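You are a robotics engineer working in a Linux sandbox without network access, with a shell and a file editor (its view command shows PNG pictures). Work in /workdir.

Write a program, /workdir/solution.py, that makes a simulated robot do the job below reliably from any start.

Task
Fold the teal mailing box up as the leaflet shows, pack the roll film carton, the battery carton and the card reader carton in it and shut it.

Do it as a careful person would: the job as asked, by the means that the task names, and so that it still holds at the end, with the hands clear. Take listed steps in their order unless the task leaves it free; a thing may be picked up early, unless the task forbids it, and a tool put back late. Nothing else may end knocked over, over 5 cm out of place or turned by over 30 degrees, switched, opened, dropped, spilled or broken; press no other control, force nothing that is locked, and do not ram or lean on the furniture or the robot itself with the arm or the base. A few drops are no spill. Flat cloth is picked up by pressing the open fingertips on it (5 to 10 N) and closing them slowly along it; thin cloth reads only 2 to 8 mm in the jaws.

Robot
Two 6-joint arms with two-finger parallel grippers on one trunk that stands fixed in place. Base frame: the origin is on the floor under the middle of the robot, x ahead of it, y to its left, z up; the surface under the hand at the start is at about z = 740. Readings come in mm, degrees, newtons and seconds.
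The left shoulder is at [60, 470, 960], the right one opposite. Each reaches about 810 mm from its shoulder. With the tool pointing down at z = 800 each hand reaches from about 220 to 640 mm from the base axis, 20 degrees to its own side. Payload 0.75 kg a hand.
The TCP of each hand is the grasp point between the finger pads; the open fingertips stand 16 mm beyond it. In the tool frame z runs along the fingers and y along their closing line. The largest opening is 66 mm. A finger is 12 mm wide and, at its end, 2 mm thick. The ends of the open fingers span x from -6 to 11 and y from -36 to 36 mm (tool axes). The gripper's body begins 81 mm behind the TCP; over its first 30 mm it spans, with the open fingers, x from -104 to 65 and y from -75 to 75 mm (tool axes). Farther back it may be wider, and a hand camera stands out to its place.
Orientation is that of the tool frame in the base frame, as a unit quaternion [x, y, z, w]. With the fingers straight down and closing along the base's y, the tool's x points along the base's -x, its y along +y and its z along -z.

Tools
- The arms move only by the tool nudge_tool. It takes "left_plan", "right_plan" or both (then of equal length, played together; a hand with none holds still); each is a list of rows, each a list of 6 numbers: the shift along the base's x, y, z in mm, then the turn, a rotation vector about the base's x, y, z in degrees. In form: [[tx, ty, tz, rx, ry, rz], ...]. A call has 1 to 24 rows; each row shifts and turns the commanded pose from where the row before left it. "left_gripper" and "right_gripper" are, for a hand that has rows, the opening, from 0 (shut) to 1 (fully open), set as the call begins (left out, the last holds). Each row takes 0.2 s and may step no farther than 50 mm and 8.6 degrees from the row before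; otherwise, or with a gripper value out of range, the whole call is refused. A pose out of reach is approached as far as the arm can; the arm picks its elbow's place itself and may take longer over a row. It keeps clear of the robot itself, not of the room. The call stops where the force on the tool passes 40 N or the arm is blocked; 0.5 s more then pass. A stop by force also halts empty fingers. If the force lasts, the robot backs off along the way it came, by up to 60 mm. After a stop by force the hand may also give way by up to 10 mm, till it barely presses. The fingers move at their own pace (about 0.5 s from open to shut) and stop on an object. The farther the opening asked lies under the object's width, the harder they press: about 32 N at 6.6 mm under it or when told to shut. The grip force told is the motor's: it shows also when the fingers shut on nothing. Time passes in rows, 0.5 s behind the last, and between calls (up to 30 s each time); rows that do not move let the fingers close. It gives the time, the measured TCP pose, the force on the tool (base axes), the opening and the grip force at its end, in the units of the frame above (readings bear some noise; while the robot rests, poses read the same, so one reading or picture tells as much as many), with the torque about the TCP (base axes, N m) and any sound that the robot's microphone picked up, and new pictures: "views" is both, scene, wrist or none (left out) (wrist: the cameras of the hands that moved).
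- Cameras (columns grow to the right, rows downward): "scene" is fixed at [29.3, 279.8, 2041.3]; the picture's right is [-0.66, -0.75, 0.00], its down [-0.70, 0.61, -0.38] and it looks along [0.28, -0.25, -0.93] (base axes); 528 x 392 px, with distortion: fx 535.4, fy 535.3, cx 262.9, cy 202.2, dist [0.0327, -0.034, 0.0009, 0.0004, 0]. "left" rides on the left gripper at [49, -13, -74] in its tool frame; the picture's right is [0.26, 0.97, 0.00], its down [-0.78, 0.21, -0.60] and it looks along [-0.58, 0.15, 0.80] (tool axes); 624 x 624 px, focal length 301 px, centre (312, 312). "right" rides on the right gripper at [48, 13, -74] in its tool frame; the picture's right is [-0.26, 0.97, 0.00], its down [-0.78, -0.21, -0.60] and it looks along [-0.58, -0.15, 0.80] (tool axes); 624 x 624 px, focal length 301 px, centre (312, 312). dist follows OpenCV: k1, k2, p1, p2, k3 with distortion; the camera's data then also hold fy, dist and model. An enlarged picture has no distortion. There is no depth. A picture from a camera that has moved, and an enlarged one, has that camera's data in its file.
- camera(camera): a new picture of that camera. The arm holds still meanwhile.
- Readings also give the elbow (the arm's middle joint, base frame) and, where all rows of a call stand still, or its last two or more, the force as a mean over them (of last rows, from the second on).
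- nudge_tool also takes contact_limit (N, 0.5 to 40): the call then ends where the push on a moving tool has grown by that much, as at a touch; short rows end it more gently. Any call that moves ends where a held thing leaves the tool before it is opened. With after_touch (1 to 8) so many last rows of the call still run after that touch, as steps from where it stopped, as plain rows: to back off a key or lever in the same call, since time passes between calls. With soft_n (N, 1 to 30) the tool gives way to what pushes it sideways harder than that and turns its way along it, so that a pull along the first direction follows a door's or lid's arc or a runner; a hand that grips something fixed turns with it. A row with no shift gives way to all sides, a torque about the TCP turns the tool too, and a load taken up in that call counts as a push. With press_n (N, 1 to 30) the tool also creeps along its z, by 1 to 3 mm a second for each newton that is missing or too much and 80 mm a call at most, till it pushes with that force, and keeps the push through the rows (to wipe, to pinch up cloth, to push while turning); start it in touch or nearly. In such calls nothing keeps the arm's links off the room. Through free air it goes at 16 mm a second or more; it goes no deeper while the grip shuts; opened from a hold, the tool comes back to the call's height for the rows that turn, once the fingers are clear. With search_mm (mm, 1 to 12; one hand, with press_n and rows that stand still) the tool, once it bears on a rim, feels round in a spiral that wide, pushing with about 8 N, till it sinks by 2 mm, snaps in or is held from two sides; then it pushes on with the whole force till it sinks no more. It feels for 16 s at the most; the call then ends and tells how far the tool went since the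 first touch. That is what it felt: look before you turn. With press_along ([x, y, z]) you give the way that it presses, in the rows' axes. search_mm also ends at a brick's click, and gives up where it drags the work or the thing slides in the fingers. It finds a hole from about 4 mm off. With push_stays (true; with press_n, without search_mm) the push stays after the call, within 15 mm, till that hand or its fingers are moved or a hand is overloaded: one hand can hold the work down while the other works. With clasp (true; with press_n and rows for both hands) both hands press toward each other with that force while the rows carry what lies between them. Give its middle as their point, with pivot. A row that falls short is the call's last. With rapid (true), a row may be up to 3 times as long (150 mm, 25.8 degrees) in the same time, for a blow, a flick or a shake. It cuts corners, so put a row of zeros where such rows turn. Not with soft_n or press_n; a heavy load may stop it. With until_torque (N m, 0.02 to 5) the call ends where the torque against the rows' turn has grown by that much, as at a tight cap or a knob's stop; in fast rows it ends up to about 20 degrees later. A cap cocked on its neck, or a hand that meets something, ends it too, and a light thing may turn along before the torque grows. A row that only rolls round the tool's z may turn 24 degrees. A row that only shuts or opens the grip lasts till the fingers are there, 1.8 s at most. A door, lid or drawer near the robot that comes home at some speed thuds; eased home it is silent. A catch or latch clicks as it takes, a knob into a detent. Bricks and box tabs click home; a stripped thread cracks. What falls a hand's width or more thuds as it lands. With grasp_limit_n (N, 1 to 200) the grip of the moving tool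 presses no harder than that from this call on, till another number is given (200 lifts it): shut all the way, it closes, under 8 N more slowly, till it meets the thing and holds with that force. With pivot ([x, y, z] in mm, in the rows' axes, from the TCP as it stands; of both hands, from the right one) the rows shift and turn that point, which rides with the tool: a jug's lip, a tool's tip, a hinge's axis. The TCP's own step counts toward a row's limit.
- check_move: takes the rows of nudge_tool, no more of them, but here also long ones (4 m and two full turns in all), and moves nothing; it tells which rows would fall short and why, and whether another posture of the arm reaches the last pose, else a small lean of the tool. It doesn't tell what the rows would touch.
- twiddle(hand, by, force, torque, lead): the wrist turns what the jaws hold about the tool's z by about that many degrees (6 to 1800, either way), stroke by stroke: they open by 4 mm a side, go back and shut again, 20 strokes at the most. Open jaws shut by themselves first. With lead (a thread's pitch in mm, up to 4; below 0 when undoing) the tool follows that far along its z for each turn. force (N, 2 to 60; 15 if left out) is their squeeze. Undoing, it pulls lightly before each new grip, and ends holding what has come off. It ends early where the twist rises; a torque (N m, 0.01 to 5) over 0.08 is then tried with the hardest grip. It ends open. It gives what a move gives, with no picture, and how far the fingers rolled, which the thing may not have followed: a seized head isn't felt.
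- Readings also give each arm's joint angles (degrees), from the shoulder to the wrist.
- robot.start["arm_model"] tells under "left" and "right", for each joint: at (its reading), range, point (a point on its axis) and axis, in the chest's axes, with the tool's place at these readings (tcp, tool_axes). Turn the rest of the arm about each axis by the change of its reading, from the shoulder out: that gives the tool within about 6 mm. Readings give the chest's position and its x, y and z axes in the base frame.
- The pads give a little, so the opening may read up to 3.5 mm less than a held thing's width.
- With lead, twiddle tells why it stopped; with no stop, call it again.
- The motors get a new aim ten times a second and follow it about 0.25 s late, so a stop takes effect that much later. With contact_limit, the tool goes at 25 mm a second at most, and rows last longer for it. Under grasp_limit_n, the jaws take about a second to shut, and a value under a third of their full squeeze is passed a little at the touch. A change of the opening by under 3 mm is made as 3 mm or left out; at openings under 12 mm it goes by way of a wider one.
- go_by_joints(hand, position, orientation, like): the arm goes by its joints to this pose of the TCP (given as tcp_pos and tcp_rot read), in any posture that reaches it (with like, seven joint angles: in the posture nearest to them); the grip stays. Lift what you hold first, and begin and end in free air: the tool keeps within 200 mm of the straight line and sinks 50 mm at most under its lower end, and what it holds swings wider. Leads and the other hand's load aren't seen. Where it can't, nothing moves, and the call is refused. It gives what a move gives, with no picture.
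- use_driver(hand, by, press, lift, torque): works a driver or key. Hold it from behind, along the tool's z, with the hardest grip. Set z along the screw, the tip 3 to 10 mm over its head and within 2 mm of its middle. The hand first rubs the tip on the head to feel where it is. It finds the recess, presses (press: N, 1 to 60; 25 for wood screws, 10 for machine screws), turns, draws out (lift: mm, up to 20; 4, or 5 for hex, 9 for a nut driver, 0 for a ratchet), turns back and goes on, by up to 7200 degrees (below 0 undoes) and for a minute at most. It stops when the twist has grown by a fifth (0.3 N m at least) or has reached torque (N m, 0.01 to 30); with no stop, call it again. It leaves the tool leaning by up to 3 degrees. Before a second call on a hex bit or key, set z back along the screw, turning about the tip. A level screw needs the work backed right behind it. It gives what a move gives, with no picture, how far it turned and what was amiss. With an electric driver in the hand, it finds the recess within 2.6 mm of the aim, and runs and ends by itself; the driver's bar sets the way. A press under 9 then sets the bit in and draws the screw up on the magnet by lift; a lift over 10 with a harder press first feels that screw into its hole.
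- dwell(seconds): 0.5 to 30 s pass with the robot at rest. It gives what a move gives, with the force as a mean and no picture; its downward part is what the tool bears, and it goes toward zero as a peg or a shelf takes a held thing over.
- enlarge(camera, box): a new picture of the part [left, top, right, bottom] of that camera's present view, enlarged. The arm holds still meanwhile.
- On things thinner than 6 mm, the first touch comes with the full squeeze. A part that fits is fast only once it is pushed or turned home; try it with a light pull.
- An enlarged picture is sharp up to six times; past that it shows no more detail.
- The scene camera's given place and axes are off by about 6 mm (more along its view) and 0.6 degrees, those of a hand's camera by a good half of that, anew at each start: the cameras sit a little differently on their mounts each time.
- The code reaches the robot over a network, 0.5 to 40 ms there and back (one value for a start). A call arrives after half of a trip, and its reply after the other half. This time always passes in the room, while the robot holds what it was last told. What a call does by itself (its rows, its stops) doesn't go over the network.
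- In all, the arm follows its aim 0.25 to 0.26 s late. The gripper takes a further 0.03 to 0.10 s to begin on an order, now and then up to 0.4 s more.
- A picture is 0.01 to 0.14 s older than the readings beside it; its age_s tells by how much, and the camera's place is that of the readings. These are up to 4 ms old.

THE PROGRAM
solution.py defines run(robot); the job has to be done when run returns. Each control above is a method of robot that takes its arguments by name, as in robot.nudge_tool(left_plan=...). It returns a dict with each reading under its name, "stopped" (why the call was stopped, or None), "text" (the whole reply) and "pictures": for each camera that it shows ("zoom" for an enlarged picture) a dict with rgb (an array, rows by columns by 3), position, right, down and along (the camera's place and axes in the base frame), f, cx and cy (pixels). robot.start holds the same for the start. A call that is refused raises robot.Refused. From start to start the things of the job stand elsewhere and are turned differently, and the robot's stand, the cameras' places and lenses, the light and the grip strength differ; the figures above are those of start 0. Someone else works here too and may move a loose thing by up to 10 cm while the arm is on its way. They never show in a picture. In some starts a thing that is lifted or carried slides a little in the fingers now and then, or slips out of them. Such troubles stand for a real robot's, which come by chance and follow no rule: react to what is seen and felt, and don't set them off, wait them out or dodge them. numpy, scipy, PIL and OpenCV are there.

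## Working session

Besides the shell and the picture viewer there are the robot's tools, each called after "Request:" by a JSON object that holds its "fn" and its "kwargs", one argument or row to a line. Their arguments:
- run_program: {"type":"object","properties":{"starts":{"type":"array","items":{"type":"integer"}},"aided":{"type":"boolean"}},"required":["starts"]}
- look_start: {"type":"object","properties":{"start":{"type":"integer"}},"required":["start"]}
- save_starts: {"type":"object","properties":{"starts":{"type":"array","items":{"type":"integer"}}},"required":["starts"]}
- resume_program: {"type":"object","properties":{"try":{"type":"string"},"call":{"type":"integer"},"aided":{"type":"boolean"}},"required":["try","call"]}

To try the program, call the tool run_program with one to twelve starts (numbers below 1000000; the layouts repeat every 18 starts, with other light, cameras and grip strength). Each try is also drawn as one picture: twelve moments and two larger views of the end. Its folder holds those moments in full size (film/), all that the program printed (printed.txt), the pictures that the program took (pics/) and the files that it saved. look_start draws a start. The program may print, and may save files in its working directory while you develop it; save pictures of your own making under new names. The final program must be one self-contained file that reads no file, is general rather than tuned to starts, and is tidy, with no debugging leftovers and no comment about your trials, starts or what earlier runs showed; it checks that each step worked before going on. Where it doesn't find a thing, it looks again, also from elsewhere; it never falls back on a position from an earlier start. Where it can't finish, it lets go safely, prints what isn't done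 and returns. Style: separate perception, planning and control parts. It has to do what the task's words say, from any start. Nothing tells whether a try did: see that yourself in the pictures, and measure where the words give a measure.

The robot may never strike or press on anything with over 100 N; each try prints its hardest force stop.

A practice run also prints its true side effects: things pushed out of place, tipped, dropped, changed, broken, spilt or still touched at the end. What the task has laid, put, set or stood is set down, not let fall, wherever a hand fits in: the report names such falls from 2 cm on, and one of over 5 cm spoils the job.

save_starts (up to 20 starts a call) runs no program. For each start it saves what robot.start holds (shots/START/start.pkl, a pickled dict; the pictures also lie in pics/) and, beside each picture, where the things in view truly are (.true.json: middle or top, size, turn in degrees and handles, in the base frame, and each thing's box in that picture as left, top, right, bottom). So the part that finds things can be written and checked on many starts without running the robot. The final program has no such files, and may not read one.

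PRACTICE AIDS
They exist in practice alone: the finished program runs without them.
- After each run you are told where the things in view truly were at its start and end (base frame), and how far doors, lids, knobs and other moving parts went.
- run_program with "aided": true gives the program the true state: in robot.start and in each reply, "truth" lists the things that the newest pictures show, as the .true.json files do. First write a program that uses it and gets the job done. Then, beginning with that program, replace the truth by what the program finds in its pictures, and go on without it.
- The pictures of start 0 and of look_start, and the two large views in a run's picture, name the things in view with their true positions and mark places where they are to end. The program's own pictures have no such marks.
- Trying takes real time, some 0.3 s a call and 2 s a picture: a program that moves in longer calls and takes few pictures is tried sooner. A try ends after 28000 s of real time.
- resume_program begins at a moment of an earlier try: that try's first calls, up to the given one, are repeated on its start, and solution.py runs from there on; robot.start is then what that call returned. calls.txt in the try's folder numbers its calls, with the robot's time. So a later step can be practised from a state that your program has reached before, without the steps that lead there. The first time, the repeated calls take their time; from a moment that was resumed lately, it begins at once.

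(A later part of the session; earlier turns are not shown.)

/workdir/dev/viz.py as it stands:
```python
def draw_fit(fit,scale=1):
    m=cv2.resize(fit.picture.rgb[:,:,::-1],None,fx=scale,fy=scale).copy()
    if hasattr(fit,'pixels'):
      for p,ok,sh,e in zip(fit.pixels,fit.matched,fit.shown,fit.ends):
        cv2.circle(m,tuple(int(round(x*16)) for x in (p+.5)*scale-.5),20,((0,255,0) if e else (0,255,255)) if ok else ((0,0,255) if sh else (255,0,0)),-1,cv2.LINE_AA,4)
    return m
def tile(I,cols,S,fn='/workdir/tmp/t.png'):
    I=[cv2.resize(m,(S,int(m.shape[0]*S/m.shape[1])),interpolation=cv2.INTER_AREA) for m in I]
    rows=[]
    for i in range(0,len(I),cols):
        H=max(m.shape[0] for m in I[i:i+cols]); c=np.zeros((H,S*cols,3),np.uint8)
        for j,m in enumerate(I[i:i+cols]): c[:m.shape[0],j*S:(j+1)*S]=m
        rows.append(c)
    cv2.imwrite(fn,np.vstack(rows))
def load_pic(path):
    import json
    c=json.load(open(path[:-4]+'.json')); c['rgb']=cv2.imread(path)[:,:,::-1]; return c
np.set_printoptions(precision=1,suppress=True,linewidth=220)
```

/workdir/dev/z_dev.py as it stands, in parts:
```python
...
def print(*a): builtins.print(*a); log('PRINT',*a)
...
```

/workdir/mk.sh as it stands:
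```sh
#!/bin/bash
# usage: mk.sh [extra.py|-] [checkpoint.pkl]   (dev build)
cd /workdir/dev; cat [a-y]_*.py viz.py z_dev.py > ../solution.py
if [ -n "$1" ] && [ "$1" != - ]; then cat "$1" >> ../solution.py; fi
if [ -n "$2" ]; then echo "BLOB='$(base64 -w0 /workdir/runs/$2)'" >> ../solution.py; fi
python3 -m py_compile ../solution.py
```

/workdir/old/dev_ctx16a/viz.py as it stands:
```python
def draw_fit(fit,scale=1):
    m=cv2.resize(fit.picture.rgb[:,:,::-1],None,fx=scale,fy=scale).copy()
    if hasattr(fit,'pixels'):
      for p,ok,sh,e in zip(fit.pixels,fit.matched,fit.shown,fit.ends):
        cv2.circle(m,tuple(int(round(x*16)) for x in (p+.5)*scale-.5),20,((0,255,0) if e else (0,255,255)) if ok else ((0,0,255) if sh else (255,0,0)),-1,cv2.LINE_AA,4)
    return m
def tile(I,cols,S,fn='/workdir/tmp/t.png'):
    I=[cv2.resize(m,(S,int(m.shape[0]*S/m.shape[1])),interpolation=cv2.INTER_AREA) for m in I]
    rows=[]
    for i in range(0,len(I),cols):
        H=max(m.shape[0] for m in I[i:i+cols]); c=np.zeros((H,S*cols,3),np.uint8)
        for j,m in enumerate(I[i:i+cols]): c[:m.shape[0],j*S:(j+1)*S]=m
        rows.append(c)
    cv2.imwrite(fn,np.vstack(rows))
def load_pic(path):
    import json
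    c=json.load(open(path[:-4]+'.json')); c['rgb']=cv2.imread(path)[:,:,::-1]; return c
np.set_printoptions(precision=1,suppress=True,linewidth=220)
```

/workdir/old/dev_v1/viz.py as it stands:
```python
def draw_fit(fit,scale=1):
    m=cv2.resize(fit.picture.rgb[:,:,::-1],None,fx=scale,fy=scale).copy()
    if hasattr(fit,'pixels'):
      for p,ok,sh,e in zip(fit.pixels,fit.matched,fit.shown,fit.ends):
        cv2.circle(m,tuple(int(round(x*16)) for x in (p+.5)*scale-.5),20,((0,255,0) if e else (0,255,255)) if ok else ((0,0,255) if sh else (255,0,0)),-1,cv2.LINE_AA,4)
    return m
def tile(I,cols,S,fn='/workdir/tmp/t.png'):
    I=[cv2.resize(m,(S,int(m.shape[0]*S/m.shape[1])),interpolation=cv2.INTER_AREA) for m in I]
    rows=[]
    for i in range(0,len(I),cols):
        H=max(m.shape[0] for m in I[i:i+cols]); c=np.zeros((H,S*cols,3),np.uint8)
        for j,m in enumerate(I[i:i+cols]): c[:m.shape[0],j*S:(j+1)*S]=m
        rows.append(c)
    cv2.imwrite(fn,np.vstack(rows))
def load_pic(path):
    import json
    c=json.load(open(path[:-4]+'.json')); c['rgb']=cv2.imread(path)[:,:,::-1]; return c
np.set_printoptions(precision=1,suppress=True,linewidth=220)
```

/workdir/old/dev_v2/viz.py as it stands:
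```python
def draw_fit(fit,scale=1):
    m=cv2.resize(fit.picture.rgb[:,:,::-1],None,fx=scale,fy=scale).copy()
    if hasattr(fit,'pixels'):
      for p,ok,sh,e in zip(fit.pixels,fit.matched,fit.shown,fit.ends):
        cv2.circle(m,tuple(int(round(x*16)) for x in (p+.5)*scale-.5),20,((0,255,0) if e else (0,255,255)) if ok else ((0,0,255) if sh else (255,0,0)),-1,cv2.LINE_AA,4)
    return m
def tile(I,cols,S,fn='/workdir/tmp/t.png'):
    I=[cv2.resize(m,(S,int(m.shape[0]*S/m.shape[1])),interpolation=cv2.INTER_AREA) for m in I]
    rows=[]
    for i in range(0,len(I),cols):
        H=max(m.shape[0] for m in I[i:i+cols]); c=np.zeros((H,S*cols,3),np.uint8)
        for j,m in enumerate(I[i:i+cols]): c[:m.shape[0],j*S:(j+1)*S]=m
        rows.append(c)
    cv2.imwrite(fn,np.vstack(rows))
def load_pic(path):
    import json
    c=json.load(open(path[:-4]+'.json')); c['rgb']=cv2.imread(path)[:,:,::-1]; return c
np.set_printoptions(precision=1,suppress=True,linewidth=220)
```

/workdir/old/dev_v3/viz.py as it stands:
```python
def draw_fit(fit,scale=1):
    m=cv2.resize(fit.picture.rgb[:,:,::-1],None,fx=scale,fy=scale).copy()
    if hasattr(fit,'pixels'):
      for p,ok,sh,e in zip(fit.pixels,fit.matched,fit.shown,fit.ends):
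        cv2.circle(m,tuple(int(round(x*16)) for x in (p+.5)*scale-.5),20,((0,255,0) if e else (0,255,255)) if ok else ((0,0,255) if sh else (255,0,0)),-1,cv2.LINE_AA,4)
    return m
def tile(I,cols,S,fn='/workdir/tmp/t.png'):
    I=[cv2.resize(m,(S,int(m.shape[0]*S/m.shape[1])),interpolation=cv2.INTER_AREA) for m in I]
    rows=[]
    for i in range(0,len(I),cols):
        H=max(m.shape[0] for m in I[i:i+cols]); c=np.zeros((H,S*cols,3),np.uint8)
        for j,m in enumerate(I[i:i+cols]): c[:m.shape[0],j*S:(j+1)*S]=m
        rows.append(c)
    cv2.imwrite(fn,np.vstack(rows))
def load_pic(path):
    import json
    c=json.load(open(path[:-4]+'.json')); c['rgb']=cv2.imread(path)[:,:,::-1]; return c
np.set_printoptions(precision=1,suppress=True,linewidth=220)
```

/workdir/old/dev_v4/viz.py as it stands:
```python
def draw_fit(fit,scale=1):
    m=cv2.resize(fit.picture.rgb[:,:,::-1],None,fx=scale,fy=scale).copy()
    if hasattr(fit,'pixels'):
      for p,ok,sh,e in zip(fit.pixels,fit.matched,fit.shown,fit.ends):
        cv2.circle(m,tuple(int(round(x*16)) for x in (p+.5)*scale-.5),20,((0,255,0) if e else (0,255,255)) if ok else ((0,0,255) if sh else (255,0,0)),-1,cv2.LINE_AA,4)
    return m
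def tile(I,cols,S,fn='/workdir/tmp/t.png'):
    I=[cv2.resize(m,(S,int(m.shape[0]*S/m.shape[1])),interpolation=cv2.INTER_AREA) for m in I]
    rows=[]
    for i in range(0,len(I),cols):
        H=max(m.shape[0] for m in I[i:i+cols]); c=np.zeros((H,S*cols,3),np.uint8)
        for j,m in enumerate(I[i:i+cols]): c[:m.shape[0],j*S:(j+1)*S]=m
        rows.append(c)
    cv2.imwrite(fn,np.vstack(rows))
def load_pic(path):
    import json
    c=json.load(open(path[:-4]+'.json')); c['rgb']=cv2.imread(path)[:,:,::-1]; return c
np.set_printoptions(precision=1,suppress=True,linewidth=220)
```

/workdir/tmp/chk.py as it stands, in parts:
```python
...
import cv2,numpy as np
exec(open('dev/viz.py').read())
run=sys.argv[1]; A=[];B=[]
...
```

```bash
cd /workdir && python3 tmp/lev.py wingL '070_*' '075_*' '077_*' '081_*' | cut -c1-200; python3 tmp/lev.py none '075_*' '077_*' '081_*'
```

```text
070/20 1 ok  L[-106 211 3] e[-10 1 -1] o55.4 | e[-1 0 -0] F[-10 2 25] o54.0 | o47.0 a0 | o22.7 a20 | a15
070/23 1 ok  L[-94 211 6] e[2 1 2] o53.5 | e[-1 -0 -0] F[-7 1 14] o53.2 | o51.9 a0 | o17.2 a19 | a14
070/24 1 ok  L[-96 213 5] e[0 3 2] o53.1 | e[-1 -0 0] F[-10 -1 18] o52.6 | o51.0 a0 | o31.4 a18 | a14
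070/25 1 ok  L[-93 211 4] e[3 1 0] o53.4 | e[0 0 0] F[-12 2 22] o53.4 | o53.1 a0 | o27.6 a20 | a15
070/26 1 BAD L[-94 210 5] e[2 0 1] o52.5 | e[0 -0 0] F[-10 3 18] o52.1 | o51.4 a0 | o0.0 a9 | a9
070/26 2 ok  L[-96 210 5] e[1 -0 2] o52.8 | e[0 -0 0] F[-7 2 17] o52.1 | o51.4 a10 | o30.8 a58 | a27
070/27 1 ok  L[-92 211 5] e[4 1 1] o52.8 | e[1 0 1] F[-13 2 20] o52.8 | o52.5 a0 | o11.6 a19 | a15
070/29 1 ok  L[-100 209 4] e[-4 -1 0] o54.2 | e[-0 -0 0] F[-9 4 22] o53.0 | o52.7 a0 | o30.1 a20 | a16
070/31 1 ok  L[-97 211 5] e[-1 1 1] o54.0 | e[0 -0 0] F[-12 2 22] o53.6 | o53.0 a0 | o29.1 a21 | a16
070/32 1 ok  L[-105 211 5] e[-9 1 1] o55.1 | e[-1 -0 1] F[-7 1 21] o53.5 | o48.5 a0 | o38.0 a44 | a15
070/33 1 ok  L[-95 210 5] e[1 -0 1] o52.9 | e[0 -0 1] F[-8 2 17] o52.6 | o52.2 a0 | o31.7 a18 | a14
075/36 1 ok  L[-102 210 4] e[-6 -0 -0] o53.9 | e[-0 -0 -0] F[-12 4 22] o52.9 | o50.9 a0 | o40.9 a48 | a15
075/38 1 ok  L[-94 211 5] e[2 1 2] o53.0 | e[1 -0 1] F[-12 4 21] o53.0 | o52.6 a0 | o41.0 a49 | a16
075/40 1 ok  L[-105 209 4] e[-9 -1 -0] o57.1 | e[-1 -1 0] F[-10 3 25] o55.1 | o49.0 a0 | o40.9 a48 | a14
075/41 1 ok  L[-106 210 3] e[-10 -1 -1] o55.0 | e[-2 0 -0] F[-7 3 22] o52.9 | o46.7 a0 | o40.7 a49 | a16
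075/42 1 BAD L[-101 211 4] e[-4 1 -0] o55.2 | e[1 0 -0] F[-13 2 24] o52.2 | o51.9 a0 | o9.6 a13 | a12
075/42 2 ok  L[-97 213 4] e[-1 3 0] o53.7 | e[2 -0 -0] F[-10 -2 21] o53.7 | o53.1 a13 | o38.1 a67 | a33
075/43 1 ok  L[-100 211 4] e[-4 1 0] o55.2 | e[-1 0 0] F[-15 1 26] o54.3 | o53.6 a0 | o41.0 a49 | a16
075/44 1 BAD L[-106 210 4] e[-10 0 -0] o54.0
075/44 2 ok  L[-96 211 5] e[1 1 1] o53.0 | e[0 -0 0] F[-7 3 18] o52.6 | o52.3 a0 | o41.0 a49 | a16
075/46 1 ok  L[-106 209 5] e[-10 -1 1] o55.4 | e[-0 0 1] F[-6 5 23] o53.1 | o48.0 a0 | o41.3 a49 | a16
077/31 1 ok  L[-107 209 3] e[-11 -1 -0] o56.6 | e[-2 -0 -0] F[-4 0 24] o55.0 | o53.4 a0 | o41.7 a49 | a15
077/54 1 BAD L[-105 212 4] e[-9 2 1] o66.0
077/54 2 BAD L[-95 210 4] e[1 0 1] o52.8 | e[1 -0 -0] F[-8 2 18] o52.8 | o51.8 a0 | o0.0 a6 | a6
077/54 3 ok  L[-95 205 4] e[1 1 1] o53.0 | e[0 0 -0] F[-8 -0 15] o52.9 | o52.2 a7 | o43.4 a59 | a27
077/57 1 BAD L[-95 210 5] e[1 -1 1] o52.5 | e[-0 -0 1] F[-8 3 17] o52.5 | o51.3 a0 | o0.0 a10 | a9
077/57 2 ok  L[-97 210 5] e[-1 -0 1] o52.8 | e[0 -0 1] F[-8 4 20] o52.5 | o51.9 a10 | o40.5 a60 | a29
077/59 1 ok  L[-107 210 3] e[-11 0 -0] o55.2 | e[-1 0 -0] F[-8 3 25] o53.6 | o46.8 a0 | o40.8 a49 | a15
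081/60 1 ok  L[-106 211 3] e[-10 1 -0] o56.2 | e[-1 -0 -0] F[-8 1 20] o53.2 | o46.0 a0 | o41.8 a49 | a19
081/61 1 ok  L[-99 211 4] e[-3 1 1] o54.5 | e[-0 -0 1] F[-8 2 20] o53.6 | o53.1 a0 | o41.8 a50 | a17
081/62 1 BAD L[-106 211 4] e[-10 1 0] o56.6
081/62 2 ok  L[-97 211 5] e[-1 1 1] o53.2 | e[0 -0 0] F[-9 3 20] o53.0 | o52.1 a0 | o40.8 a48 | a15
081/63 1 ok  L[-105 208 3] e[-9 -2 -0] o56.3 | e[-1 0 1] F[-9 5 24] o53.9 | o47.3 a0 | o41.6 a50 | a16
081/64 1 ok  L[-97 212 5] e[-1 2 2] o52.6 | e[0 0 1] F[-9 1 19] o52.4 | o51.7 a0 | o41.8 a49 | a16
081/65 1 ok  L[-97 213 7] e[-1 3 3] o53.4 | e[-2 1 1] F[-7 0 11] o53.1 | o50.1 a0 | o40.8 a48 | a18
081/66 1 BAD L[-94 209 5] e[2 -1 1] o53.5 | e[0 0 1] F[-11 3 19] o53.2 | o52.9 a0 | o6.2 a9 | a9
081/66 2 ok  L[-94 210 5] e[2 -0 1] o53.2 | e[0 -0 1] F[-10 3 18] o52.9 | o52.4 a10 | o40.8 a59 | a28
081/67 1 ok  L[-106 211 3] e[-10 1 -0] o55.4 | e[-1 0 -0] F[-6 0 20] o53.5 | o46.9 a0 | o41.7 a50 | a15
081/68 1 BAD L[-100 205 5] e[-4 -5 1] o56.3 | e[2 -2 1] F[-15 9 25] o54.2 | o54.1 a0 | o3.7 a11 | a10
081/68 2 ok  L[-103 206 4] e[-7 -4 0] o56.6 | e[2 -1 1] F[-15 8 27] o52.3 | o51.4 a10 | o40.6 a60 | a29
081/69 1 ok  L[-108 210 4] e[-12 -0 0] o56.3 | e[-2 0 1] F[-9 5 26] o54.9 | o46.5 a0 | o41.6 a50 | a16
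081/70 1 ok  L[-97 211 5] e[-0 1 1] o53.5 | e[0 -0 1] F[-8 1 18] o52.8 | o52.1 a0 | o41.2 a48 | a15
081/71 1 ok  L[-105 211 4] e[-9 1 -0] o56.7 | e[-2 -0 0] F[-10 1 24] o53.6 | o48.7 a0 | o41.9 a49 | a20
{('flap', False): [4, 4], ('flap', True): [2, 32], ('inner', False): [0, 2], ('inner', True): [2, 32], ('sideL', False): [0, 10], ('sideL', True): [10, 24], ('sideR', False): [1, 17], ('sideR', True):
{('flap', False): [4, 1], ('flap', True): [1, 23], ('inner', False): [0, 1], ('inner', True): [1, 23], ('sideL', False): [0, 10], ('sideL', True): [10, 14], ('sideR', False): [1, 14], ('sideR', True): [14, 10], ('wingL', False): [1, 7], ('wingL', True): [7, 17], ('wingR', False): [0, 10], ('wingR', True): [10, 14]}
```

```bash
cd /workdir && ls runs/083_start77/film; python3 - <<'E'
import cv2,glob,numpy as np
exec(open('dev/viz.py').read())
P=sorted(glob.glob('runs/083_start77/pics/3[5-9]*_zoom.png')+glob.glob('runs/083_start77/pics/4*_zoom.png'))
print([p[-12:-9] for p in P])
L=[]
for p in P[:16]:
    m=cv2.imread(p); cv2.putText(m,p[-12:-9],(8,40),0,1.3,(0,0,255),3); L.append(m)
tile(L,4,400,'tmp/t.png')
E
```

```text
00_0s.png
01_39s.png
02_72s.png
03_112s.png
04_169s.png
05_249s.png
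06_315s.png
07_448s.png
08_635s.png
09_823s.png
10_914s.png
11_1071s.png
['351', '358', '360', '369', '371', '381', '384', '392', '394', '401', '403', '412', '414', '421', '423', '432', '434', '440', '443', '452', '454', '460', '462', '472', '474', '480', '482', '491', '494']
```

View /workdir/tmp/t.png

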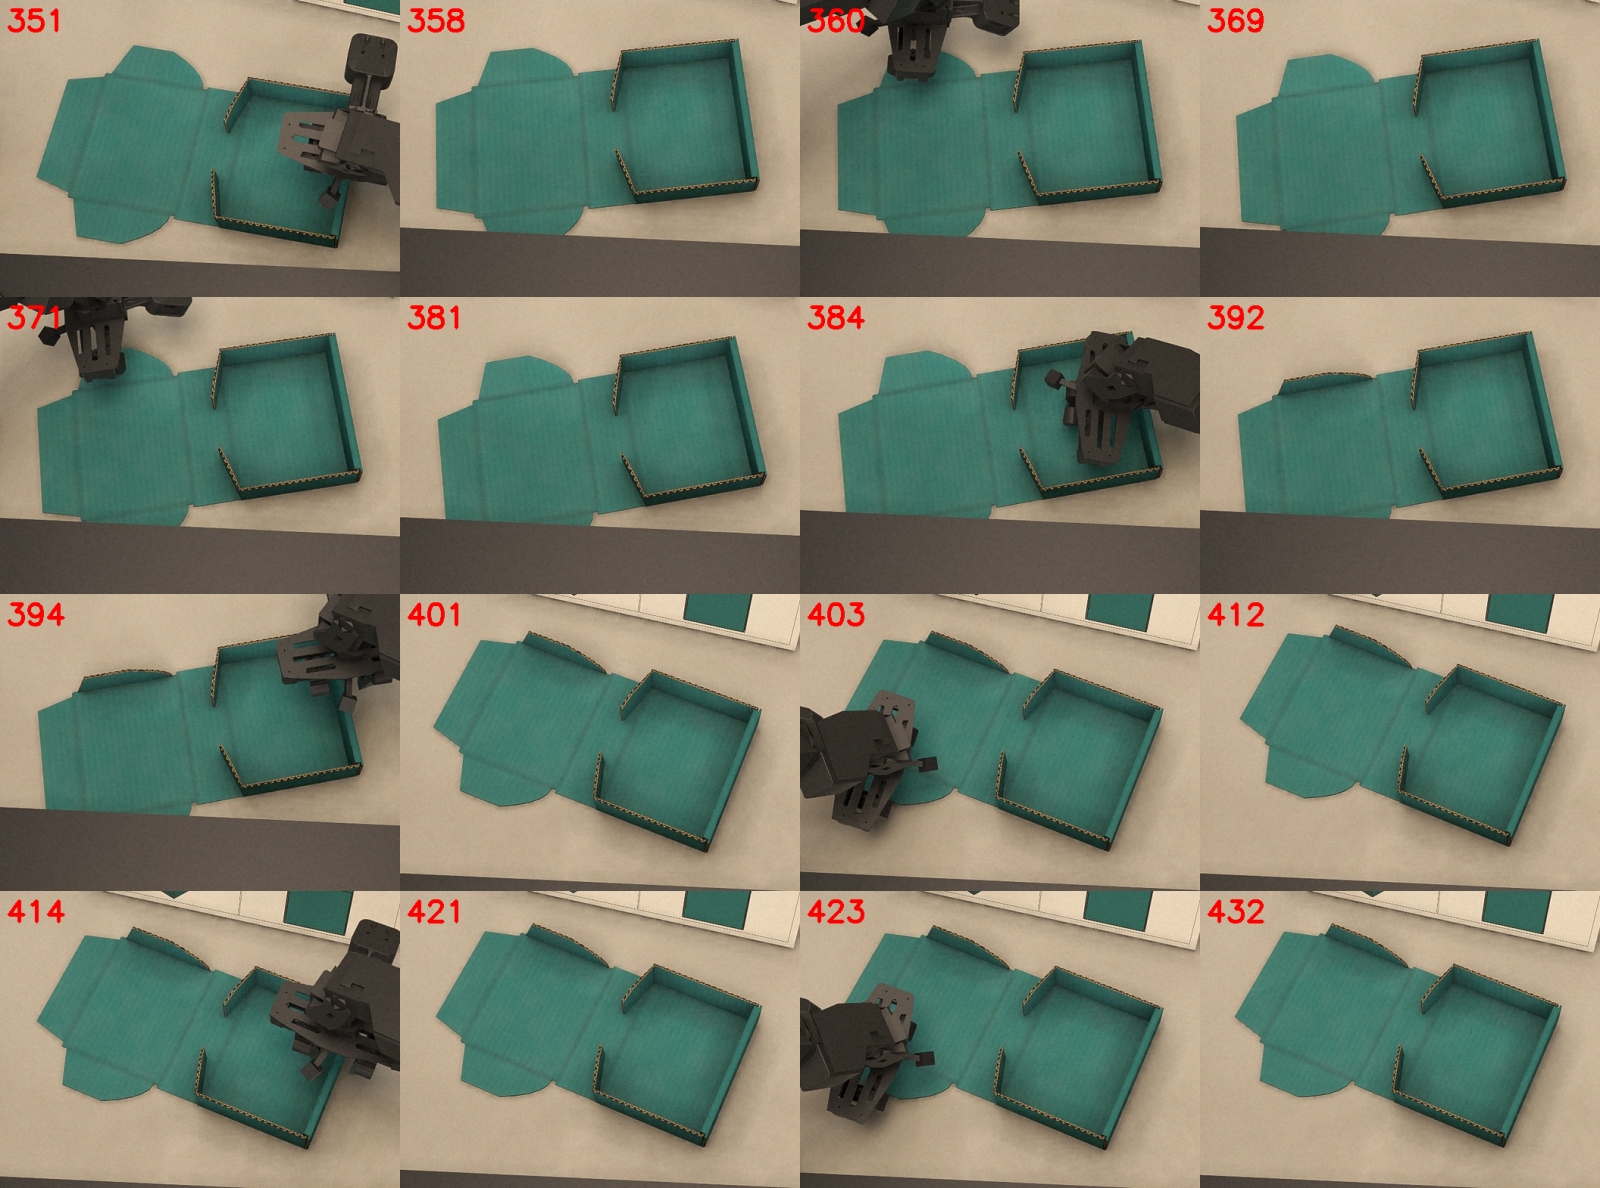

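```bash
cd /workdir && cat > tmp/x_stop.py <<'E'
STOP=lambda job,what: what.startswith('squaring the right') or job.tries[what]>4
E
./mk.sh /workdir/tmp/x_stop.py
```

```text
(no output)
```

Request:
{"fn": "run_program", "kwargs": {
  "starts": [77,73,80,76],
  "aided": true
}}

```text
start 77: the program ran to its end; ended at 873 s after 393 calls; force stops 0; side effects: none; picture: runs/084_start77/film.png
truly, at the start (base frame, mm): teal mailing box middle [352.0, 77.0, 741.0], turned -2.0 degrees; roll film carton middle [536.0, -252.0, 762.0], turned 82.0 degrees; teal mailing box inside top [352.0, 79.0, 743.0], turned -2.0 degrees; battery carton middle [453.0, -230.0, 759.0], turned 73.0 degrees; card reader carton middle [369.0, -217.0, 758.0], turned 81.0 degrees; teal mailing box back wall middle [356.0, 176.0, 741.0], turned to -0.0 degrees (shut 90.0, open 0.0); teal mailing box left side middle [239.0, 82.0, 741.0], turned to -0.0 degrees (shut 90.0, open 0.0); teal mailing box left back ear middle [243.0, 180.0, 741.0], turned to 0.0 degrees (shut 90.0, open 0.0); teal mailing box front wall middle [348.0, -21.0, 741.0], turned to -0.0 degrees (shut 90.0, open 0.0); teal mailing box right side middle [465.0, 73.0, 741.0], turned to -0.0 degrees (shut 90.0, open 0.0); teal mailing box right back ear middle [469.0, 170.0, 741.0], turned to 0.0 degrees (shut 90.0, open 0.0); teal mailing box wall top middle [347.0, -51.0, 741.0], turned to -0.0 degrees (shut 90.0, open 0.0); teal mailing box lid middle [360.0, 269.0, 741.0], turned to 0.0 degrees (shut 90.0, open 0.0); teal mailing box left front ear middle [235.0, -15.0, 741.0], turned to -0.0 degrees (shut 90.0, open 0.0); teal mailing box right front ear middle [461.0, -25.0, 741.0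], turned to -0.0 degrees (shut 90.0, open 0.0); teal mailing box left lid wing middle [258.0, 276.0, 741.0], turned to 0.0 degrees (shut 90.0, open 0.0)
truly, at the end (base frame, mm): teal mailing box middle [327.0, 40.0, 741.0], turned 0.0 degrees; roll film carton middle [536.0, -252.0, 762.0], turned 82.0 degrees; teal mailing box inside top [327.0, 42.0, 743.0], turned 0.0 degrees; battery carton middle [453.0, -230.0, 759.0], turned 73.0 degrees; card reader carton middle [369.0, -217.0, 758.0], turned 81.0 degrees; teal mailing box lid flap middle [328.0, 312.0, 759.0], turned to 51.6 degrees (shut 90.0, open 0.0); yellow plug middle [439.0, -451.0, 747.0], turned -90.0 degrees; blue plug middle [449.0, 560.0, 746.0], turned -90.0 degrees; green plug middle [447.0, -414.0, 746.0], turned -90.0 degrees; white plug middle [450.0, -380.0, 745.0], turned -90.0 degrees; red plug middle [449.0, 600.0, 746.0], turned -90.0 degrees; teal mailing box left lid wing middle [246.0, 235.0, 761.0], turned to 91.2 degrees (shut 90.0, open 0.0); teal mailing box right lid wing middle [410.0, 234.0, 761.0], turned to 90.9 degrees (shut 90.0, open 0.0); teal mailing box lid middle [328.0, 232.0, 742.0], turned to -0.1 degrees (shut 90.0, open 0.0); mail order work board middle [453.0, -233.0, 744.0], turned 78.0 degrees; blue lead middle [620.0, 560.0, 743.0]
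truly, parts that move: teal mailing box back wall turns from 90 (shut) to 0 (open) degrees: -0 at the start, -1.5 to 0.4 on the way, 0 at the end; teal mailing box left side turns from 90 (shut) to 0 (open) degrees: -0 at the start, -0 to 142 on the way, 89.1 at the end; teal mailing box left back ear turns from 90 (shut) to 0 (open) degrees: 0 at the start, -13.7 to 144.3 on the way, 72.5 at the end; teal mailing box front wall turns from 90 (shut) to 0 (open) degrees: -0 at the start, -0.2 to 91 on the way, 89.5 at the end; teal mailing box right side turns from 90 (shut) to 0 (open) degrees: -0 at the start, -0.1 to 139.1 on the way, 89.1 at the end; teal mailing box right back ear turns from 90 (shut) to 0 (open) degrees: 0 at the start, -7.4 to 146.4 on the way, 72.2 at the end; teal mailing box wall top turns from 90 (shut) to 0 (open) degrees: -0 at the start, -0 to 90.7 on the way, 83.3 at the end; teal mailing box lid turns from 90 (shut) to 0 (open) degrees: 0 at the start, -0.2 to 1.7 on the way, -0.1 at the end
While lifting the left side wall: the edge has slipped out of the fingers

start 73: the program ran to its end; ended at 847 s after 380 calls; force stops 0; side effects: none; picture: runs/084_start73/film.png
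truly, at the start (base frame, mm): teal mailing box middle [360.0, 111.0, 741.0], turned -12.0 degrees; roll film carton middle [604.0, -172.0, 762.0], turned 100.0 degrees; teal mailing box inside top [361.0, 112.0, 743.0], turned -12.0 degrees; battery carton middle [519.0, -177.0, 759.0], turned 91.0 degrees; card reader carton middle [435.0, -190.0, 758.0], turned 99.0 degrees; teal mailing box left side middle [250.0, 135.0, 741.0], turned to -0.0 degrees (shut 90.0, open 0.0); teal mailing box front wall middle [340.0, 15.0, 741.0], turned to -0.0 degrees (shut 90.0, open 0.0); teal mailing box back wall middle [381.0, 207.0, 741.0], turned to -0.0 degrees (shut 90.0, open 0.0); teal mailing box wall top middle [333.0, -14.0, 741.0], turned to -0.0 degrees (shut 90.0, open 0.0); teal mailing box left front ear middle [229.0, 39.0, 741.0], turned to -0.0 degrees (shut 90.0, open 0.0); teal mailing box left back ear middle [271.0, 230.0, 741.0], turned to 0.0 degrees (shut 90.0, open 0.0); teal mailing box right side middle [471.0, 87.0, 741.0], turned to -0.0 degrees (shut 90.0, open 0.0); teal mailing box inner wall middle [327.0, -43.0, 741.0], turned to 0.0 degrees (shut 90.0, open 0.0); teal mailing box right front ear middle [450.0, -8.0, 741.0], turned to -0.0 degrees (shut 90.0, open 0.0); teal mailing box right back ear middle [492.0, 182.0, 741.0], turned to 0.0 degrees (shut 90.0, open 0.0); teal mailing box lid middle [401.0, 298.0, 741.0], turned to 0.0 degrees (shut 90.0, open 0.0)
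truly, at the end (base frame, mm): teal mailing box middle [332.0, 45.0, 741.0], turned 0.0 degrees; roll film carton middle [604.0, -172.0, 762.0], turned 100.0 degrees; teal mailing box inside top [332.0, 47.0, 743.0], turned 0.0 degrees; battery carton middle [519.0, -177.0, 759.0], turned 91.0 degrees; card reader carton middle [435.0, -190.0, 758.0], turned 99.0 degrees; blue plug middle [499.0, 610.0, 746.0], turned -90.0 degrees; red plug middle [499.0, 650.0, 746.0], turned -90.0 degrees; teal mailing box lid flap middle [332.0, 317.0, 758.0], turned to 50.4 degrees (shut 90.0, open 0.0); yellow plug middle [489.0, -401.0, 747.0], turned -90.0 degrees; green plug middle [497.0, -364.0, 746.0], turned -90.0 degrees; white plug middle [500.0, -330.0, 745.0], turned -90.0 degrees; teal mailing box left lid wing middle [250.0, 240.0, 761.0], turned to 91.2 degrees (shut 90.0, open 0.0); teal mailing box lid middle [332.0, 237.0, 742.0], turned to -0.0 degrees (shut 90.0, open 0.0); teal mailing box right lid wing middle [413.0, 240.0, 761.0], turned to 90.9 degrees (shut 90.0, open 0.0); blue lead middle [670.0, 610.0, 743.0]; mail order work board middle [519.0, -180.0, 744.0], turned 96.0 degrees
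truly, parts that move: teal mailing box left side turns from 90 (shut) to 0 (open) degrees: -0 at the start, -0 to 142.8 on the way, 89.3 at the end; teal mailing box front wall turns from 90 (shut) to 0 (open) degrees: -0 at the start, -0.2 to 90.9 on the way, 89.5 at the end; teal mailing box back wall turns from 90 (shut) to 0 (open) degrees: -0 at the start, -1.4 to 0.6 on the way, 0 at the end; teal mailing box wall top turns from 90 (shut) to 0 (open) degrees: -0 at the start, -0 to 91.8 on the way, 83.7 at the end; teal mailing box left front ear turns from 90 (shut) to 0 (open) degrees: -0 at the start, -15.5 to 142.9 on the way, 89.6 at the end; teal mailing box left back ear turns from 90 (shut) to 0 (open) degrees: 0 at the start, -15.4 to 146.2 on the way, 74.1 at the end; teal mailing box right side turns from 90 (shut) to 0 (open) degrees: -0 at the start, -0 to 139.3 on the way, 89.2 at the end; teal mailing box inner wall turns from 90 (shut) to 0 (open) degrees: 0 at the start, 0 to 121.3 on the way, 95.5 at the end
While lifting the left side wall: the edge has slipped out of the fingers
While lifting the right wing: the edge has slipped out of the fingers

start 80: the program ran to its end; ended at 1313 s after 518 calls; force stops 0; side effects: none; picture: runs/084_start80/film.png
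truly, at the start (base frame, mm): teal mailing box middle [382.0, 172.0, 741.0], turned -18.0 degrees; roll film carton middle [508.0, -153.0, 762.0], turned 81.0 degrees; teal mailing box inside top [383.0, 173.0, 743.0], turned -18.0 degrees; battery carton middle [425.0, -132.0, 759.0], turned 72.0 degrees; card reader carton middle [341.0, -118.0, 758.0], turned 80.0 degrees; mail order work board middle [425.0, -135.0, 744.0], turned 77.0 degrees; white plug middle [500.0, -280.0, 745.0], turned -90.0 degrees; teal mailing box left side middle [275.0, 207.0, 741.0], turned to -0.0 degrees (shut 90.0, open 0.0); green plug middle [497.0, -314.0, 746.0], turned -90.0 degrees; teal mailing box left front ear middle [245.0, 114.0, 741.0], turned to -0.0 degrees (shut 90.0, open 0.0); teal mailing box front wall middle [352.0, 78.0, 741.0], turned to -0.0 degrees (shut 90.0, open 0.0); yellow plug middle [489.0, -351.0, 747.0], turned -90.0 degrees; teal mailing box wall top middle [342.0, 50.0, 741.0], turned to -0.0 degrees (shut 90.0, open 0.0); teal mailing box left back ear middle [306.0, 300.0, 741.0], turned to 0.0 degrees (shut 90.0, open 0.0); teal mailing box back wall middle [413.0, 265.0, 741.0], turned to -0.0 degrees (shut 90.0, open 0.0); teal mailing box inner wall middle [333.0, 22.0, 741.0], turned to -0.0 degrees (shut 90.0, open 0.0)
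truly, at the end (base frame, mm): teal mailing box middle [337.0, 38.0, 741.0], turned -1.0 degrees; roll film carton middle [508.0, -154.0, 762.0], turned 82.0 degrees; teal mailing box inside top [337.0, 40.0, 743.0], turned -1.0 degrees; battery carton middle [425.0, -134.0, 759.0], turned 73.0 degrees; card reader carton middle [341.0, -122.0, 758.0], turned 81.0 degrees; teal mailing box lid flap middle [343.0, 310.0, 759.0], turned to 51.6 degrees (shut 90.0, open 0.0); teal mailing box left lid wing middle [259.0, 235.0, 761.0], turned to 91.1 degrees (shut 90.0, open 0.0); blue plug middle [500.0, 660.0, 746.0], turned -90.0 degrees; teal mailing box lid middle [341.0, 230.0, 742.0], turned to -0.0 degrees (shut 90.0, open 0.0); teal mailing box right lid wing middle [423.0, 231.0, 761.0], turned to 90.2 degrees (shut 90.0, open 0.0); red plug middle [500.0, 700.0, 746.0], turned -90.0 degrees; teal mailing box back wall middle [339.0, 137.0, 742.0], turned to 0.0 degrees (shut 90.0, open 0.0); teal mailing box left back ear middle [279.0, 116.0, 769.0], turned to 73.1 degrees (shut 90.0, open 0.0); teal mailing box right back ear middle [398.0, 115.0, 769.0], turned to 70.0 degrees (shut 90.0, open 0.0)
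truly, parts that move: teal mailing box left side turns from 90 (shut) to 0 (open) degrees: -0 at the start, -0 to 142.3 on the way, 88.9 at the end; teal mailing box left front ear turns from 90 (shut) to 0 (open) degrees: -0 at the start, -14.2 to 139.9 on the way, 89.6 at the end; teal mailing box front wall turns from 90 (shut) to 0 (open) degrees: -0 at the start, -0.2 to 91.7 on the way, 89.6 at the end; teal mailing box wall top turns from 90 (shut) to 0 (open) degrees: -0 at the start, -0.5 to 89 on the way, 78.5 at the end; teal mailing box left back ear turns from 90 (shut) to 0 (open) degrees: 0 at the start, -14.2 to 146.2 on the way, 73.1 at the end; teal mailing box back wall turns from 90 (shut) to 0 (open) degrees: -0 at the start, -1.3 to 0.3 on the way, 0 at the end; teal mailing box inner wall turns from 90 (shut) to 0 (open) degrees: -0 at the start, -0 to 122.4 on the way, 100.6 at the end; teal mailing box left lid wing turns from 90 (shut) to 0 (open) degrees: 0 at the start, 0 to 172 on the way, 91.1 at the end
While lifting the left side wall: the edge has slipped out of the fingers
While lifting the left wing: the edge has slipped out of the fingers
While lifting the lid flap: the edge has slipped out of the fingers

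start 76: the program ran to its end; ended at 857 s after 387 calls; force stops 0; side effects: none; picture: runs/084_start76/film.png
truly, at the start (base frame, mm): teal mailing box middle [487.0, 131.0, 741.0], turned 26.0 degrees; roll film carton middle [401.0, -154.0, 762.0], turned -78.0 degrees; teal mailing box inside top [487.0, 133.0, 743.0], turned 26.0 degrees; battery carton middle [485.0, -145.0, 759.0], turned -87.0 degrees; card reader carton middle [569.0, -129.0, 758.0], turned -79.0 degrees; teal mailing box left back ear middle [343.0, 168.0, 741.0], turned to 0.0 degrees (shut 90.0, open 0.0); teal mailing box left side middle [386.0, 81.0, 741.0], turned to -0.0 degrees (shut 90.0, open 0.0); teal mailing box back wall middle [444.0, 219.0, 741.0], turned to -0.0 degrees (shut 90.0, open 0.0); teal mailing box left lid wing middle [310.0, 260.0, 741.0], turned to 0.0 degrees (shut 90.0, open 0.0); teal mailing box lid middle [403.0, 303.0, 741.0], turned to 0.0 degrees (shut 90.0, open 0.0); teal mailing box left front ear middle [429.0, -6.0, 741.0], turned to -0.0 degrees (shut 90.0, open 0.0); teal mailing box front wall middle [531.0, 43.0, 741.0], turned to -0.0 degrees (shut 90.0, open 0.0); teal mailing box right back ear middle [545.0, 269.0, 741.0], turned to 0.0 degrees (shut 90.0, open 0.0); teal mailing box right side middle [589.0, 181.0, 741.0], turned to -0.0 degrees (shut 90.0, open 0.0); teal mailing box wall top middle [544.0, 16.0, 741.0], turned to -0.0 degrees (shut 90.0, open 0.0); teal mailing box right lid wing middle [493.0, 351.0, 741.0], turned to 0.0 degrees (shut 90.0, open 0.0)
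truly, at the end (base frame, mm): teal mailing box middle [326.0, 37.0, 741.0], turned -2.0 degrees; roll film carton middle [401.0, -154.0, 762.0], turned -78.0 degrees; teal mailing box inside top [326.0, 39.0, 743.0], turned -2.0 degrees; battery carton middle [485.0, -145.0, 759.0], turned -87.0 degrees; card reader carton middle [569.0, -129.0, 758.0], turned -79.0 degrees; teal mailing box lid flap middle [336.0, 308.0, 759.0], turned to 52.6 degrees (shut 90.0, open 0.0); teal mailing box left lid wing middle [252.0, 234.0, 761.0], turned to 92.0 degrees (shut 90.0, open 0.0); teal mailing box lid middle [333.0, 228.0, 742.0], turned to -0.0 degrees (shut 90.0, open 0.0); teal mailing box right lid wing middle [414.0, 228.0, 761.0], turned to 91.2 degrees (shut 90.0, open 0.0); yellow plug middle [539.0, -351.0, 747.0], turned -90.0 degrees; green plug middle [547.0, -314.0, 746.0], turned -90.0 degrees; white plug middle [550.0, -280.0, 745.0], turned -90.0 degrees; teal mailing box back wall middle [329.0, 135.0, 742.0], turned to 0.0 degrees (shut 90.0, open 0.0); teal mailing box left back ear middle [269.0, 117.0, 768.0], turned to 71.7 degrees (shut 90.0, open 0.0); teal mailing box right back ear middle [387.0, 111.0, 768.0], turned to 74.8 degrees (shut 90.0, open 0.0)
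truly, parts that move: teal mailing box left back ear turns from 90 (shut) to 0 (open) degrees: 0 at the start, -12.4 to 145.7 on the way, 71.7 at the end; teal mailing box left side turns from 90 (shut) to 0 (open) degrees: -0 at the start, -0 to 141.5 on the way, 89 at the end; teal mailing box back wall turns from 90 (shut) to 0 (open) degrees: -0 at the start, -1.4 to 0.4 on the way, 0 at the end; teal mailing box left lid wing turns from 90 (shut) to 0 (open) degrees: 0 at the start, 0 to 172 on the way, 92 at the end; teal mailing box lid turns from 90 (shut) to 0 (open) degrees: 0 at the start, -0.1 to 1.9 on the way, -0 at the end; teal mailing box left front ear turns from 90 (shut) to 0 (open) degrees: -0 at the start, -12.4 to 142.6 on the way, 89.6 at the end; teal mailing box front wall turns from 90 (shut) to 0 (open) degrees: -0 at the start, -0.2 to 91.2 on the way, 89.5 at the end; teal mailing box right back ear turns from 90 (shut) to 0 (open) degrees: 0 at the start, -5.1 to 148.4 on the way, 74.8 at the end
While lifting the right wing: the edge has slipped out of the fingers
```

```bash
cd /workdir && cat dev/g_eyes.py; python3 tmp/lev.py all '084_*' | cut -c1-200
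```

```text
class World:
    """What is known of the box: its pose, its creases' angles, which of them have been bent, and the cartons in it
    (in its frame). `far` tells how far ahead the table is known to be free."""

    def __init__(self):
        self.box, self.far = flat_pose(0, 0, 0, TABLE_Z), Room.FAR
        self.angles, self.creased, self.packed = dict.fromkeys(CREASES, 0.0), set(), {}

    def expect(self, **angles):
        self.angles.update(angles)
        self.creased.update(angles)

    def corners(self, margin=0.0):
        points = np.concatenate([apply(self.box @ m, np.c_[PANELS[name][3], np.zeros(len(PANELS[name][3]))])
                                 for name, m in panel_poses(self.angles).items()])
        return np.concatenate([points + margin * vec(x, y, 0) for x in (-1, 1) for y in (-1, 1)])

    def room(self):
        return Room(self.box, self.angles, self.far, [carton.seen_from(self.box) for carton in self.packed.values()])


class Eyes:
    """Takes pictures and keeps the knowledge of the world up to date."""

    # The corners of the table within reach on the robot's right, and of that together with the box's place:
    BESIDE, AROUND = (vec(210, -480), vec(690, 80)), (vec(210, -480), vec(690, 260))

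    def __init__(self, rig, hands, world):
        self.rig, self.hands, self.world, self.arms = rig, hands, world, rig.arms
        self.scene, self.doubted = Picture(rig.robot.start["pictures"]["scene"]).told_pose, None

    def scene_view(self, points):
        return self.rig.close_up(self.scene, points), self.scene

    def hand_view(self, hand):
        arm = self.arms[hand]
        return self.rig.picture(hand), arm.model.camera(arm.readings)

    def view_from_above(self, hand, point, height):
        self.hands.withdraw()
        self.hands.travel(hand, overlook(self.arms[hand], point, height), 66)
        return self.hand_view(hand)

    def sight_blank(self, hand):
        """Views the flat blank from many postures of one arm."""
        arm, box = self.arms[hand], self.world.box
        errors, sightings = np.eye(4), []
        for q in survey_postures(arm, box):
            self.rig.play({hand: arm.swing(q)}, {hand: 66}, rest=2, views="wrist")
            guess = arm.model.camera(arm.readings)
            fit = Fit(Picture(self.rig.reply["pictures"][hand]), guess @ errors, box, {},
                      spread_of(camera=(8, 4))).run((40, 30, 16, 8, 4))
            if fit.share() > 0.7:
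                errors = inverse(guess) @ fit.state()[0]
                sightings.append((hand, arm.readings, inverse(box) @ fit.state()[0], fit.spread()[:6, :6]))
        self.rig.play({hand: arm.swing(self.hands.parked[hand])})
        return sightings

    def survey(self):
        """Finds the flat blank and, with it as a target, how the arms and the cameras truly stand."""
        world = self.world
        for hand in HANDS:
            self.rig.jump(hand, self.hands.parked[hand])
        for attempt in range(4):
            view = (self.rig.picture("scene"), self.scene) if attempt < 2 else \
                self.view_from_above(HANDS[attempt % 2], vec(400, 100, TABLE_Z), 300)
            world.box = search_box(*view, [world.angles], TABLE_Z, range(0, 360, 4))[1]
            self.hands.withdraw()
            picture, _ = self.scene_view(world.corners(25))
            spread = spread_of(camera=(6, 0.6), box=(6, 2))
            overview = Fit(picture, self.scene, world.box, {}, spread).run((24, 12, 6, 4))
            if overview.share() < 0.6:
                continue
            camera, world.box, _ = overview.state()
            sightings = [self.sight_blank(hand) for hand in HANDS]
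            if min(map(len, sightings)) < 4 or astray(self.scene_view(world.corners(25))[0], *overview.state()) > 0.15:
                continue
            models, box = calibrate(sum(sightings, []), world.box)
            for hand, arm in self.arms.items():
                arm.model = models[hand]
            guess, world.box = box @ inverse(world.box) @ camera, box
            self.scene = Fit(picture, guess, box, {}, spread_of(camera=(6, 0.6))).run((6, 4)).state()[0]
            world.far = max(world.far, world.corners()[:, 0].max() - 30)
            return
        raise Trouble("the flat blank isn't found")

    def fits(self, doubtful):
        """Fits of the box, each from a wider search or from another place than the one before."""
        world = self.world
        shapes, yaws = [world.angles], yaw_of(world.box) + np.arange(-60, 61, 4)
        if "back" in world.creased:
            shapes += [{**world.angles, **guess, "flap": 53.0} for guess in COVER_GUESSES]
            yaws = yaw_of(world.box) + np.arange(-24, 25, 6)

        def searched(view):
            return search_box(*view, shapes, world.box[2, 3], yaws)[::-1]

        def fitted(view, sureness, box, angles):
            return best_fit(*view, sureness, box, angles, world.creased, doubtful)

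        yield fitted(self.scene_view(world.corners(30)), (0.1, 0.01), world.box, world.angles)
        world.box, world.angles = searched((self.rig.picture("scene"), self.scene))
        yield fitted(self.scene_view(world.corners(30)), (0.1, 0.01), world.box, world.angles)
        for hand in HANDS:
            with suppress(Trouble):
                view = self.view_from_above(hand, world.corners().mean(0) * (1, 1, 0) + TABLE_Z * EZ, 290)
                yield fitted(view, (0.5, 0.15), *searched(view))

    def look(self, *doubtful):
        """Finds how the box stands now; the doubtful creases may stand at any angle."""
        self.hands.withdraw()
        world, best = self.world, (-np.inf, None)
        for fit in self.fits(doubtful):
            best = max(best, (fit.share() - 2 * astray(fit.picture, *fit.state()), fit), key=lambda entry: entry[0])
            if best[0] > 0.45:
                break
        if best[0] < 0.1:
            raise Trouble("the box isn't seen clearly")
        _, box, world.angles = best[1].state()
        world.box = flat_pose(*box[:2, 3], yaw_of(box), world.box[2, 3])

    def confirm(self):
        """Makes sure that the box still lies where it was seen. If the same doubt has just been settled by a look
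        with the hands away, it came from the hands in the picture."""
        world, doubted, self.doubted = self.world, self.doubted, None
        if doubted is not None and np.abs(doubted - world.corners()).max() < 5:
            return
        if astray(*self.scene_view(world.corners(30)), world.box, world.angles) > 0.3:
            self.doubted = world.corners()
            raise Trouble("the box has been moved")

    def table_view(self, low, high, spot=None):
        """The table between two corners as the scene camera sees it, or the right hand from above a spot."""
        table = self.world.box[2, 3]
        if spot is not None:
            return self.view_from_above("right", vec(*spot, table), 240)
        self.hands.withdraw()
        return self.scene_view(block(*zip(low, high), (table, table), 200))

    def glance(self, names):
        """Those of these cartons that the scene camera shows clearly."""
        view = self.table_view(*self.BESIDE)
        cartons = [find_carton(*view, name, *self.BESIDE, self.world.box[2, 3] + BOARD) for name in names]
        return [carton for carton in cartons if carton.clearness > CLEAR]

    def find(self, name, repeat):
        """Finds a carton on the table. If it has been tried before, it may have fallen, even into the box."""
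        box, table, fallen = self.world.box, self.world.box[2, 3], repeat > 0
        region, best, first = self.AROUND if fallen else self.BESIDE, None, max(repeat - 2, 0)
        spots = [None, (400, -300), (540, -200), (380, -80), box[:2, 3]]
        for spot in spots[first:] + spots[:first]:
            try:
                view = self.table_view(*region, spot)
            except Trouble:
                continue
            carton = find_carton(*view, name, *region, table + BOARD, fallen)
            if is_over_base(apply(inverse(box), carton.place[:3, 3])):
                middle = carton.place[:2, 3]
                carton = find_carton(*view, name, middle - 20, middle + 20, table + CARD, fallen)
            if carton.clearness > CLEAR:
                return carton
            if carton.clearness > (best.clearness if best else FAINT):
                best = carton
        if best is None:
            raise Trouble("the carton isn't found")
        return best

    def find_below(self, hand, carton):
        """The carton as the hand's camera sees it near where it is expected."""
        middle, level = carton.place[:2, 3], carton.place[2, 3]
        seen = find_carton(*self.hand_view(hand), carton.name, middle - 45, middle + 45, level,
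                           turned_over=carton.size[2] > carton.size[1])
        if seen.clearness < FAINT:
            raise Trouble("the carton isn't seen under the hand")
        return seen

    def find_in_hand(self, hand, carton, grip):
        """The tool's pose in the frame of the carton that it holds, which may have slid along the fingers."""
        search = CartonSearch(self.hand_view(hand)[0], grip @ self.arms[hand].model.mount, carton.name, np.zeros(3))
        seen = max((search.fit(carton.size, vec(x, 0, 0)) for x in (-10, 0, 10)), key=lambda seen: seen.clearness)
        return pose((-seen.place[0, 3], 0, 0)) @ grip if seen.clearness > CLEAR else grip

084/73 1 ok  L[103 -1 4] e[-0 -1 1] o61.4 | e[-0 -0 1] F[7 -4 25] o60.8 | o60.4 a0 | o19.8 a13 | a13
084/73 1 BAD L[-108 -22 5] e[-4 0 2] o61.5 | e[-0 1 1] F[-3 -1 21] o60.8 | o59.8 a0 | o0.0 a12 | a11
084/73 2 ok  L[-109 2 5] e[-5 -0 2] o62.3 | e[0 -0 1] F[-6 10 22] o61.5 | o60.7 a10 | o47.6 a62 | a30
084/73 1 ok  L[17 -150 4] e[2 0 2] o57.3 | e[-0 -0 1] F[4 -11 26] o56.5 | o56.0 a0 | o47.9 a45 | a18
084/73 1 BAD L[96 205 3] e[1 -2 1] o53.0 | e[1 -0 1] F[7 -3 31] o52.1 | o51.7 a0 | o8.5 a13 | a13
084/73 2 ok  L[97 205 3] e[2 -2 1] o53.2 | e[0 0 0] F[4 -1 31] o52.2 | o51.1 a14 | o39.3 a64 | a31
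084/73 1 ok  L[-105 209 4] e[-9 -1 -0] o55.9 | e[-1 -0 0] F[-11 3 26] o53.9 | o48.4 a0 | o41.7 a50 | a14
084/73 1 ok  L[-0 273 3] e[-1 2 0] o53.0 | e[0 0 0] F[-4 8 23] o52.2 | o51.9 a0 | o41.7 a49 | a15
084/76 1 ok  L[102 -1 4] e[-2 -1 1] o61.2 | e[0 -0 0] F[5 -2 28] o60.3 | o59.7 a0 | o14.7 a12 | a12
084/76 1 ok  L[-105 2 5] e[-0 -0 2] o61.2 | e[-0 -0 1] F[-7 6 21] o60.9 | o60.3 a0 | o48.9 a47 | a14
084/76 1 ok  L[1 -151 4] e[1 -2 1] o57.0 | e[-0 -1 1] F[2 -10 29] o55.8 | o55.5 a0 | o47.4 a45 | a19
084/76 1 BAD L[98 207 3] e[2 0 0] o53.4 | e[1 -0 -0] F[8 -3 34] o52.8 | o51.9 a0 | o0.0 a12 | a12
084/76 2 ok  L[97 207 3] e[2 0 0] o53.4 | e[0 -0 -0] F[6 -1 36] o52.2 | o51.9 a12 | o39.9 a62 | a29
084/76 1 ok  L[-105 209 4] e[-9 -1 -0] o55.5 | e[-0 -0 0] F[-12 6 27] o52.2 | o48.9 a0 | o41.7 a49 | a21
084/76 1 ok  L[1 280 3] e[1 9 0] o54.0 | e[-0 1 -0] F[-6 7 28] o52.5 | o48.3 a0 | o41.7 a50 | a21
084/77 1 ok  L[103 1 3] e[-1 1 1] o61.5 | e[-0 0 0] F[9 -7 23] o61.5 | o60.9 a0 | o18.8 a13 | a13
084/77 1 BAD L[-105 1 4] e[-1 1 1] o61.2 | e[1 0 0] F[-5 6 19] o60.6 | o60.3 a0 | o7.2 a11 | a10
084/77 2 ok  L[-103 1 3] e[1 1 1] o61.2 | e[0 -0 0] F[-4 4 19] o61.2 | o60.6 a10 | o48.7 a58 | a27
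084/77 1 ok  L[16 -147 4] e[0 3 1] o57.4 | e[0 0 1] F[4 -14 25] o56.8 | o56.3 a0 | o47.8 a44 | a18
084/77 1 ok  L[94 210 4] e[-2 1 -0] o53.1 | e[0 -0 -1] F[8 -6 26] o52.8 | o52.2 a0 | o40.6 a48 | a15
084/77 1 ok  L[-102 211 4] e[-5 1 -0] o54.2 | e[0 0 -0] F[-5 -0 21] o55.7 | o54.8 a0 | o41.2 a48 | a15
084/77 1 ok  L[-1 269 2] e[-1 -1 -0] o52.5 | e[0 -0 -0] F[-5 7 19] o52.2 | o51.9 a0 | o41.8 a49 | a21
084/80 1 ok  L[103 0 3] e[-0 1 1] o61.2 | e[-1 -0 -0] F[7 -5 26] o60.6 | o60.3 a0 | o19.1 a10 | a10
084/80 1 BAD L[-103 5 5] e[1 3 1] o61.5 | e[-0 1 0] F[-2 0 18] o60.9 | o58.6 a0 | o0.3 a5 | a5
084/80 2 ok  L[-105 -0 3] e[-1 0 1] o61.8 | e[0 -0 0] F[-5 6 20] o61.5 | o60.3 a5 | o49.3 a52 | a22
084/80 1 ok  L[0 -149 3] e[0 0 1] o57.4 | e[1 0 0] F[3 -11 24] o56.5 | o56.0 a0 | o47.8 a44 | a18
084/80 1 ok  L[93 211 4] e[-3 1 0] o53.1 | e[-0 -0 -1] F[9 -8 21] o52.8 | o52.5 a0 | o11.6 a12 | a12
084/80 1 BAD L[-94 210 6] e[2 0 2] o52.8 | e[-1 1 -0] F[-9 2 15] o52.5 | o51.3 a0 | o8.4 a7 | a7
084/80 2 ok  L[-94 211 5] e[2 1 1] o52.8 | e[-0 0 -0] F[-9 3 17] o52.8 | o51.9 a7 | o40.9 a56 | a26
084/80 1 BAD L[-1 269 4] e[-1 -1 1] o51.6 | e[-1 -0 -0] F[-1 3 13] o51.6 | o50.5 a0 | o0.0 a4 | a4
084/80 2 ok  L[0 272 3] e[-0 1 -0] o51.9 | e[0 -0 -0] F[-5 4 16] o51.6 | o51.0 a4 | o40.9 a53 | a24
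{('flap', False): [0, 1], ('flap', True): [1, 3], ('inner', True): [0, 4], ('sideL', False): [0, 3], ('sideL', True): [3, 1], ('sideR', True): [0, 4], ('wingL', False): [0, 1], ('wingL', True): [1, 3]
```

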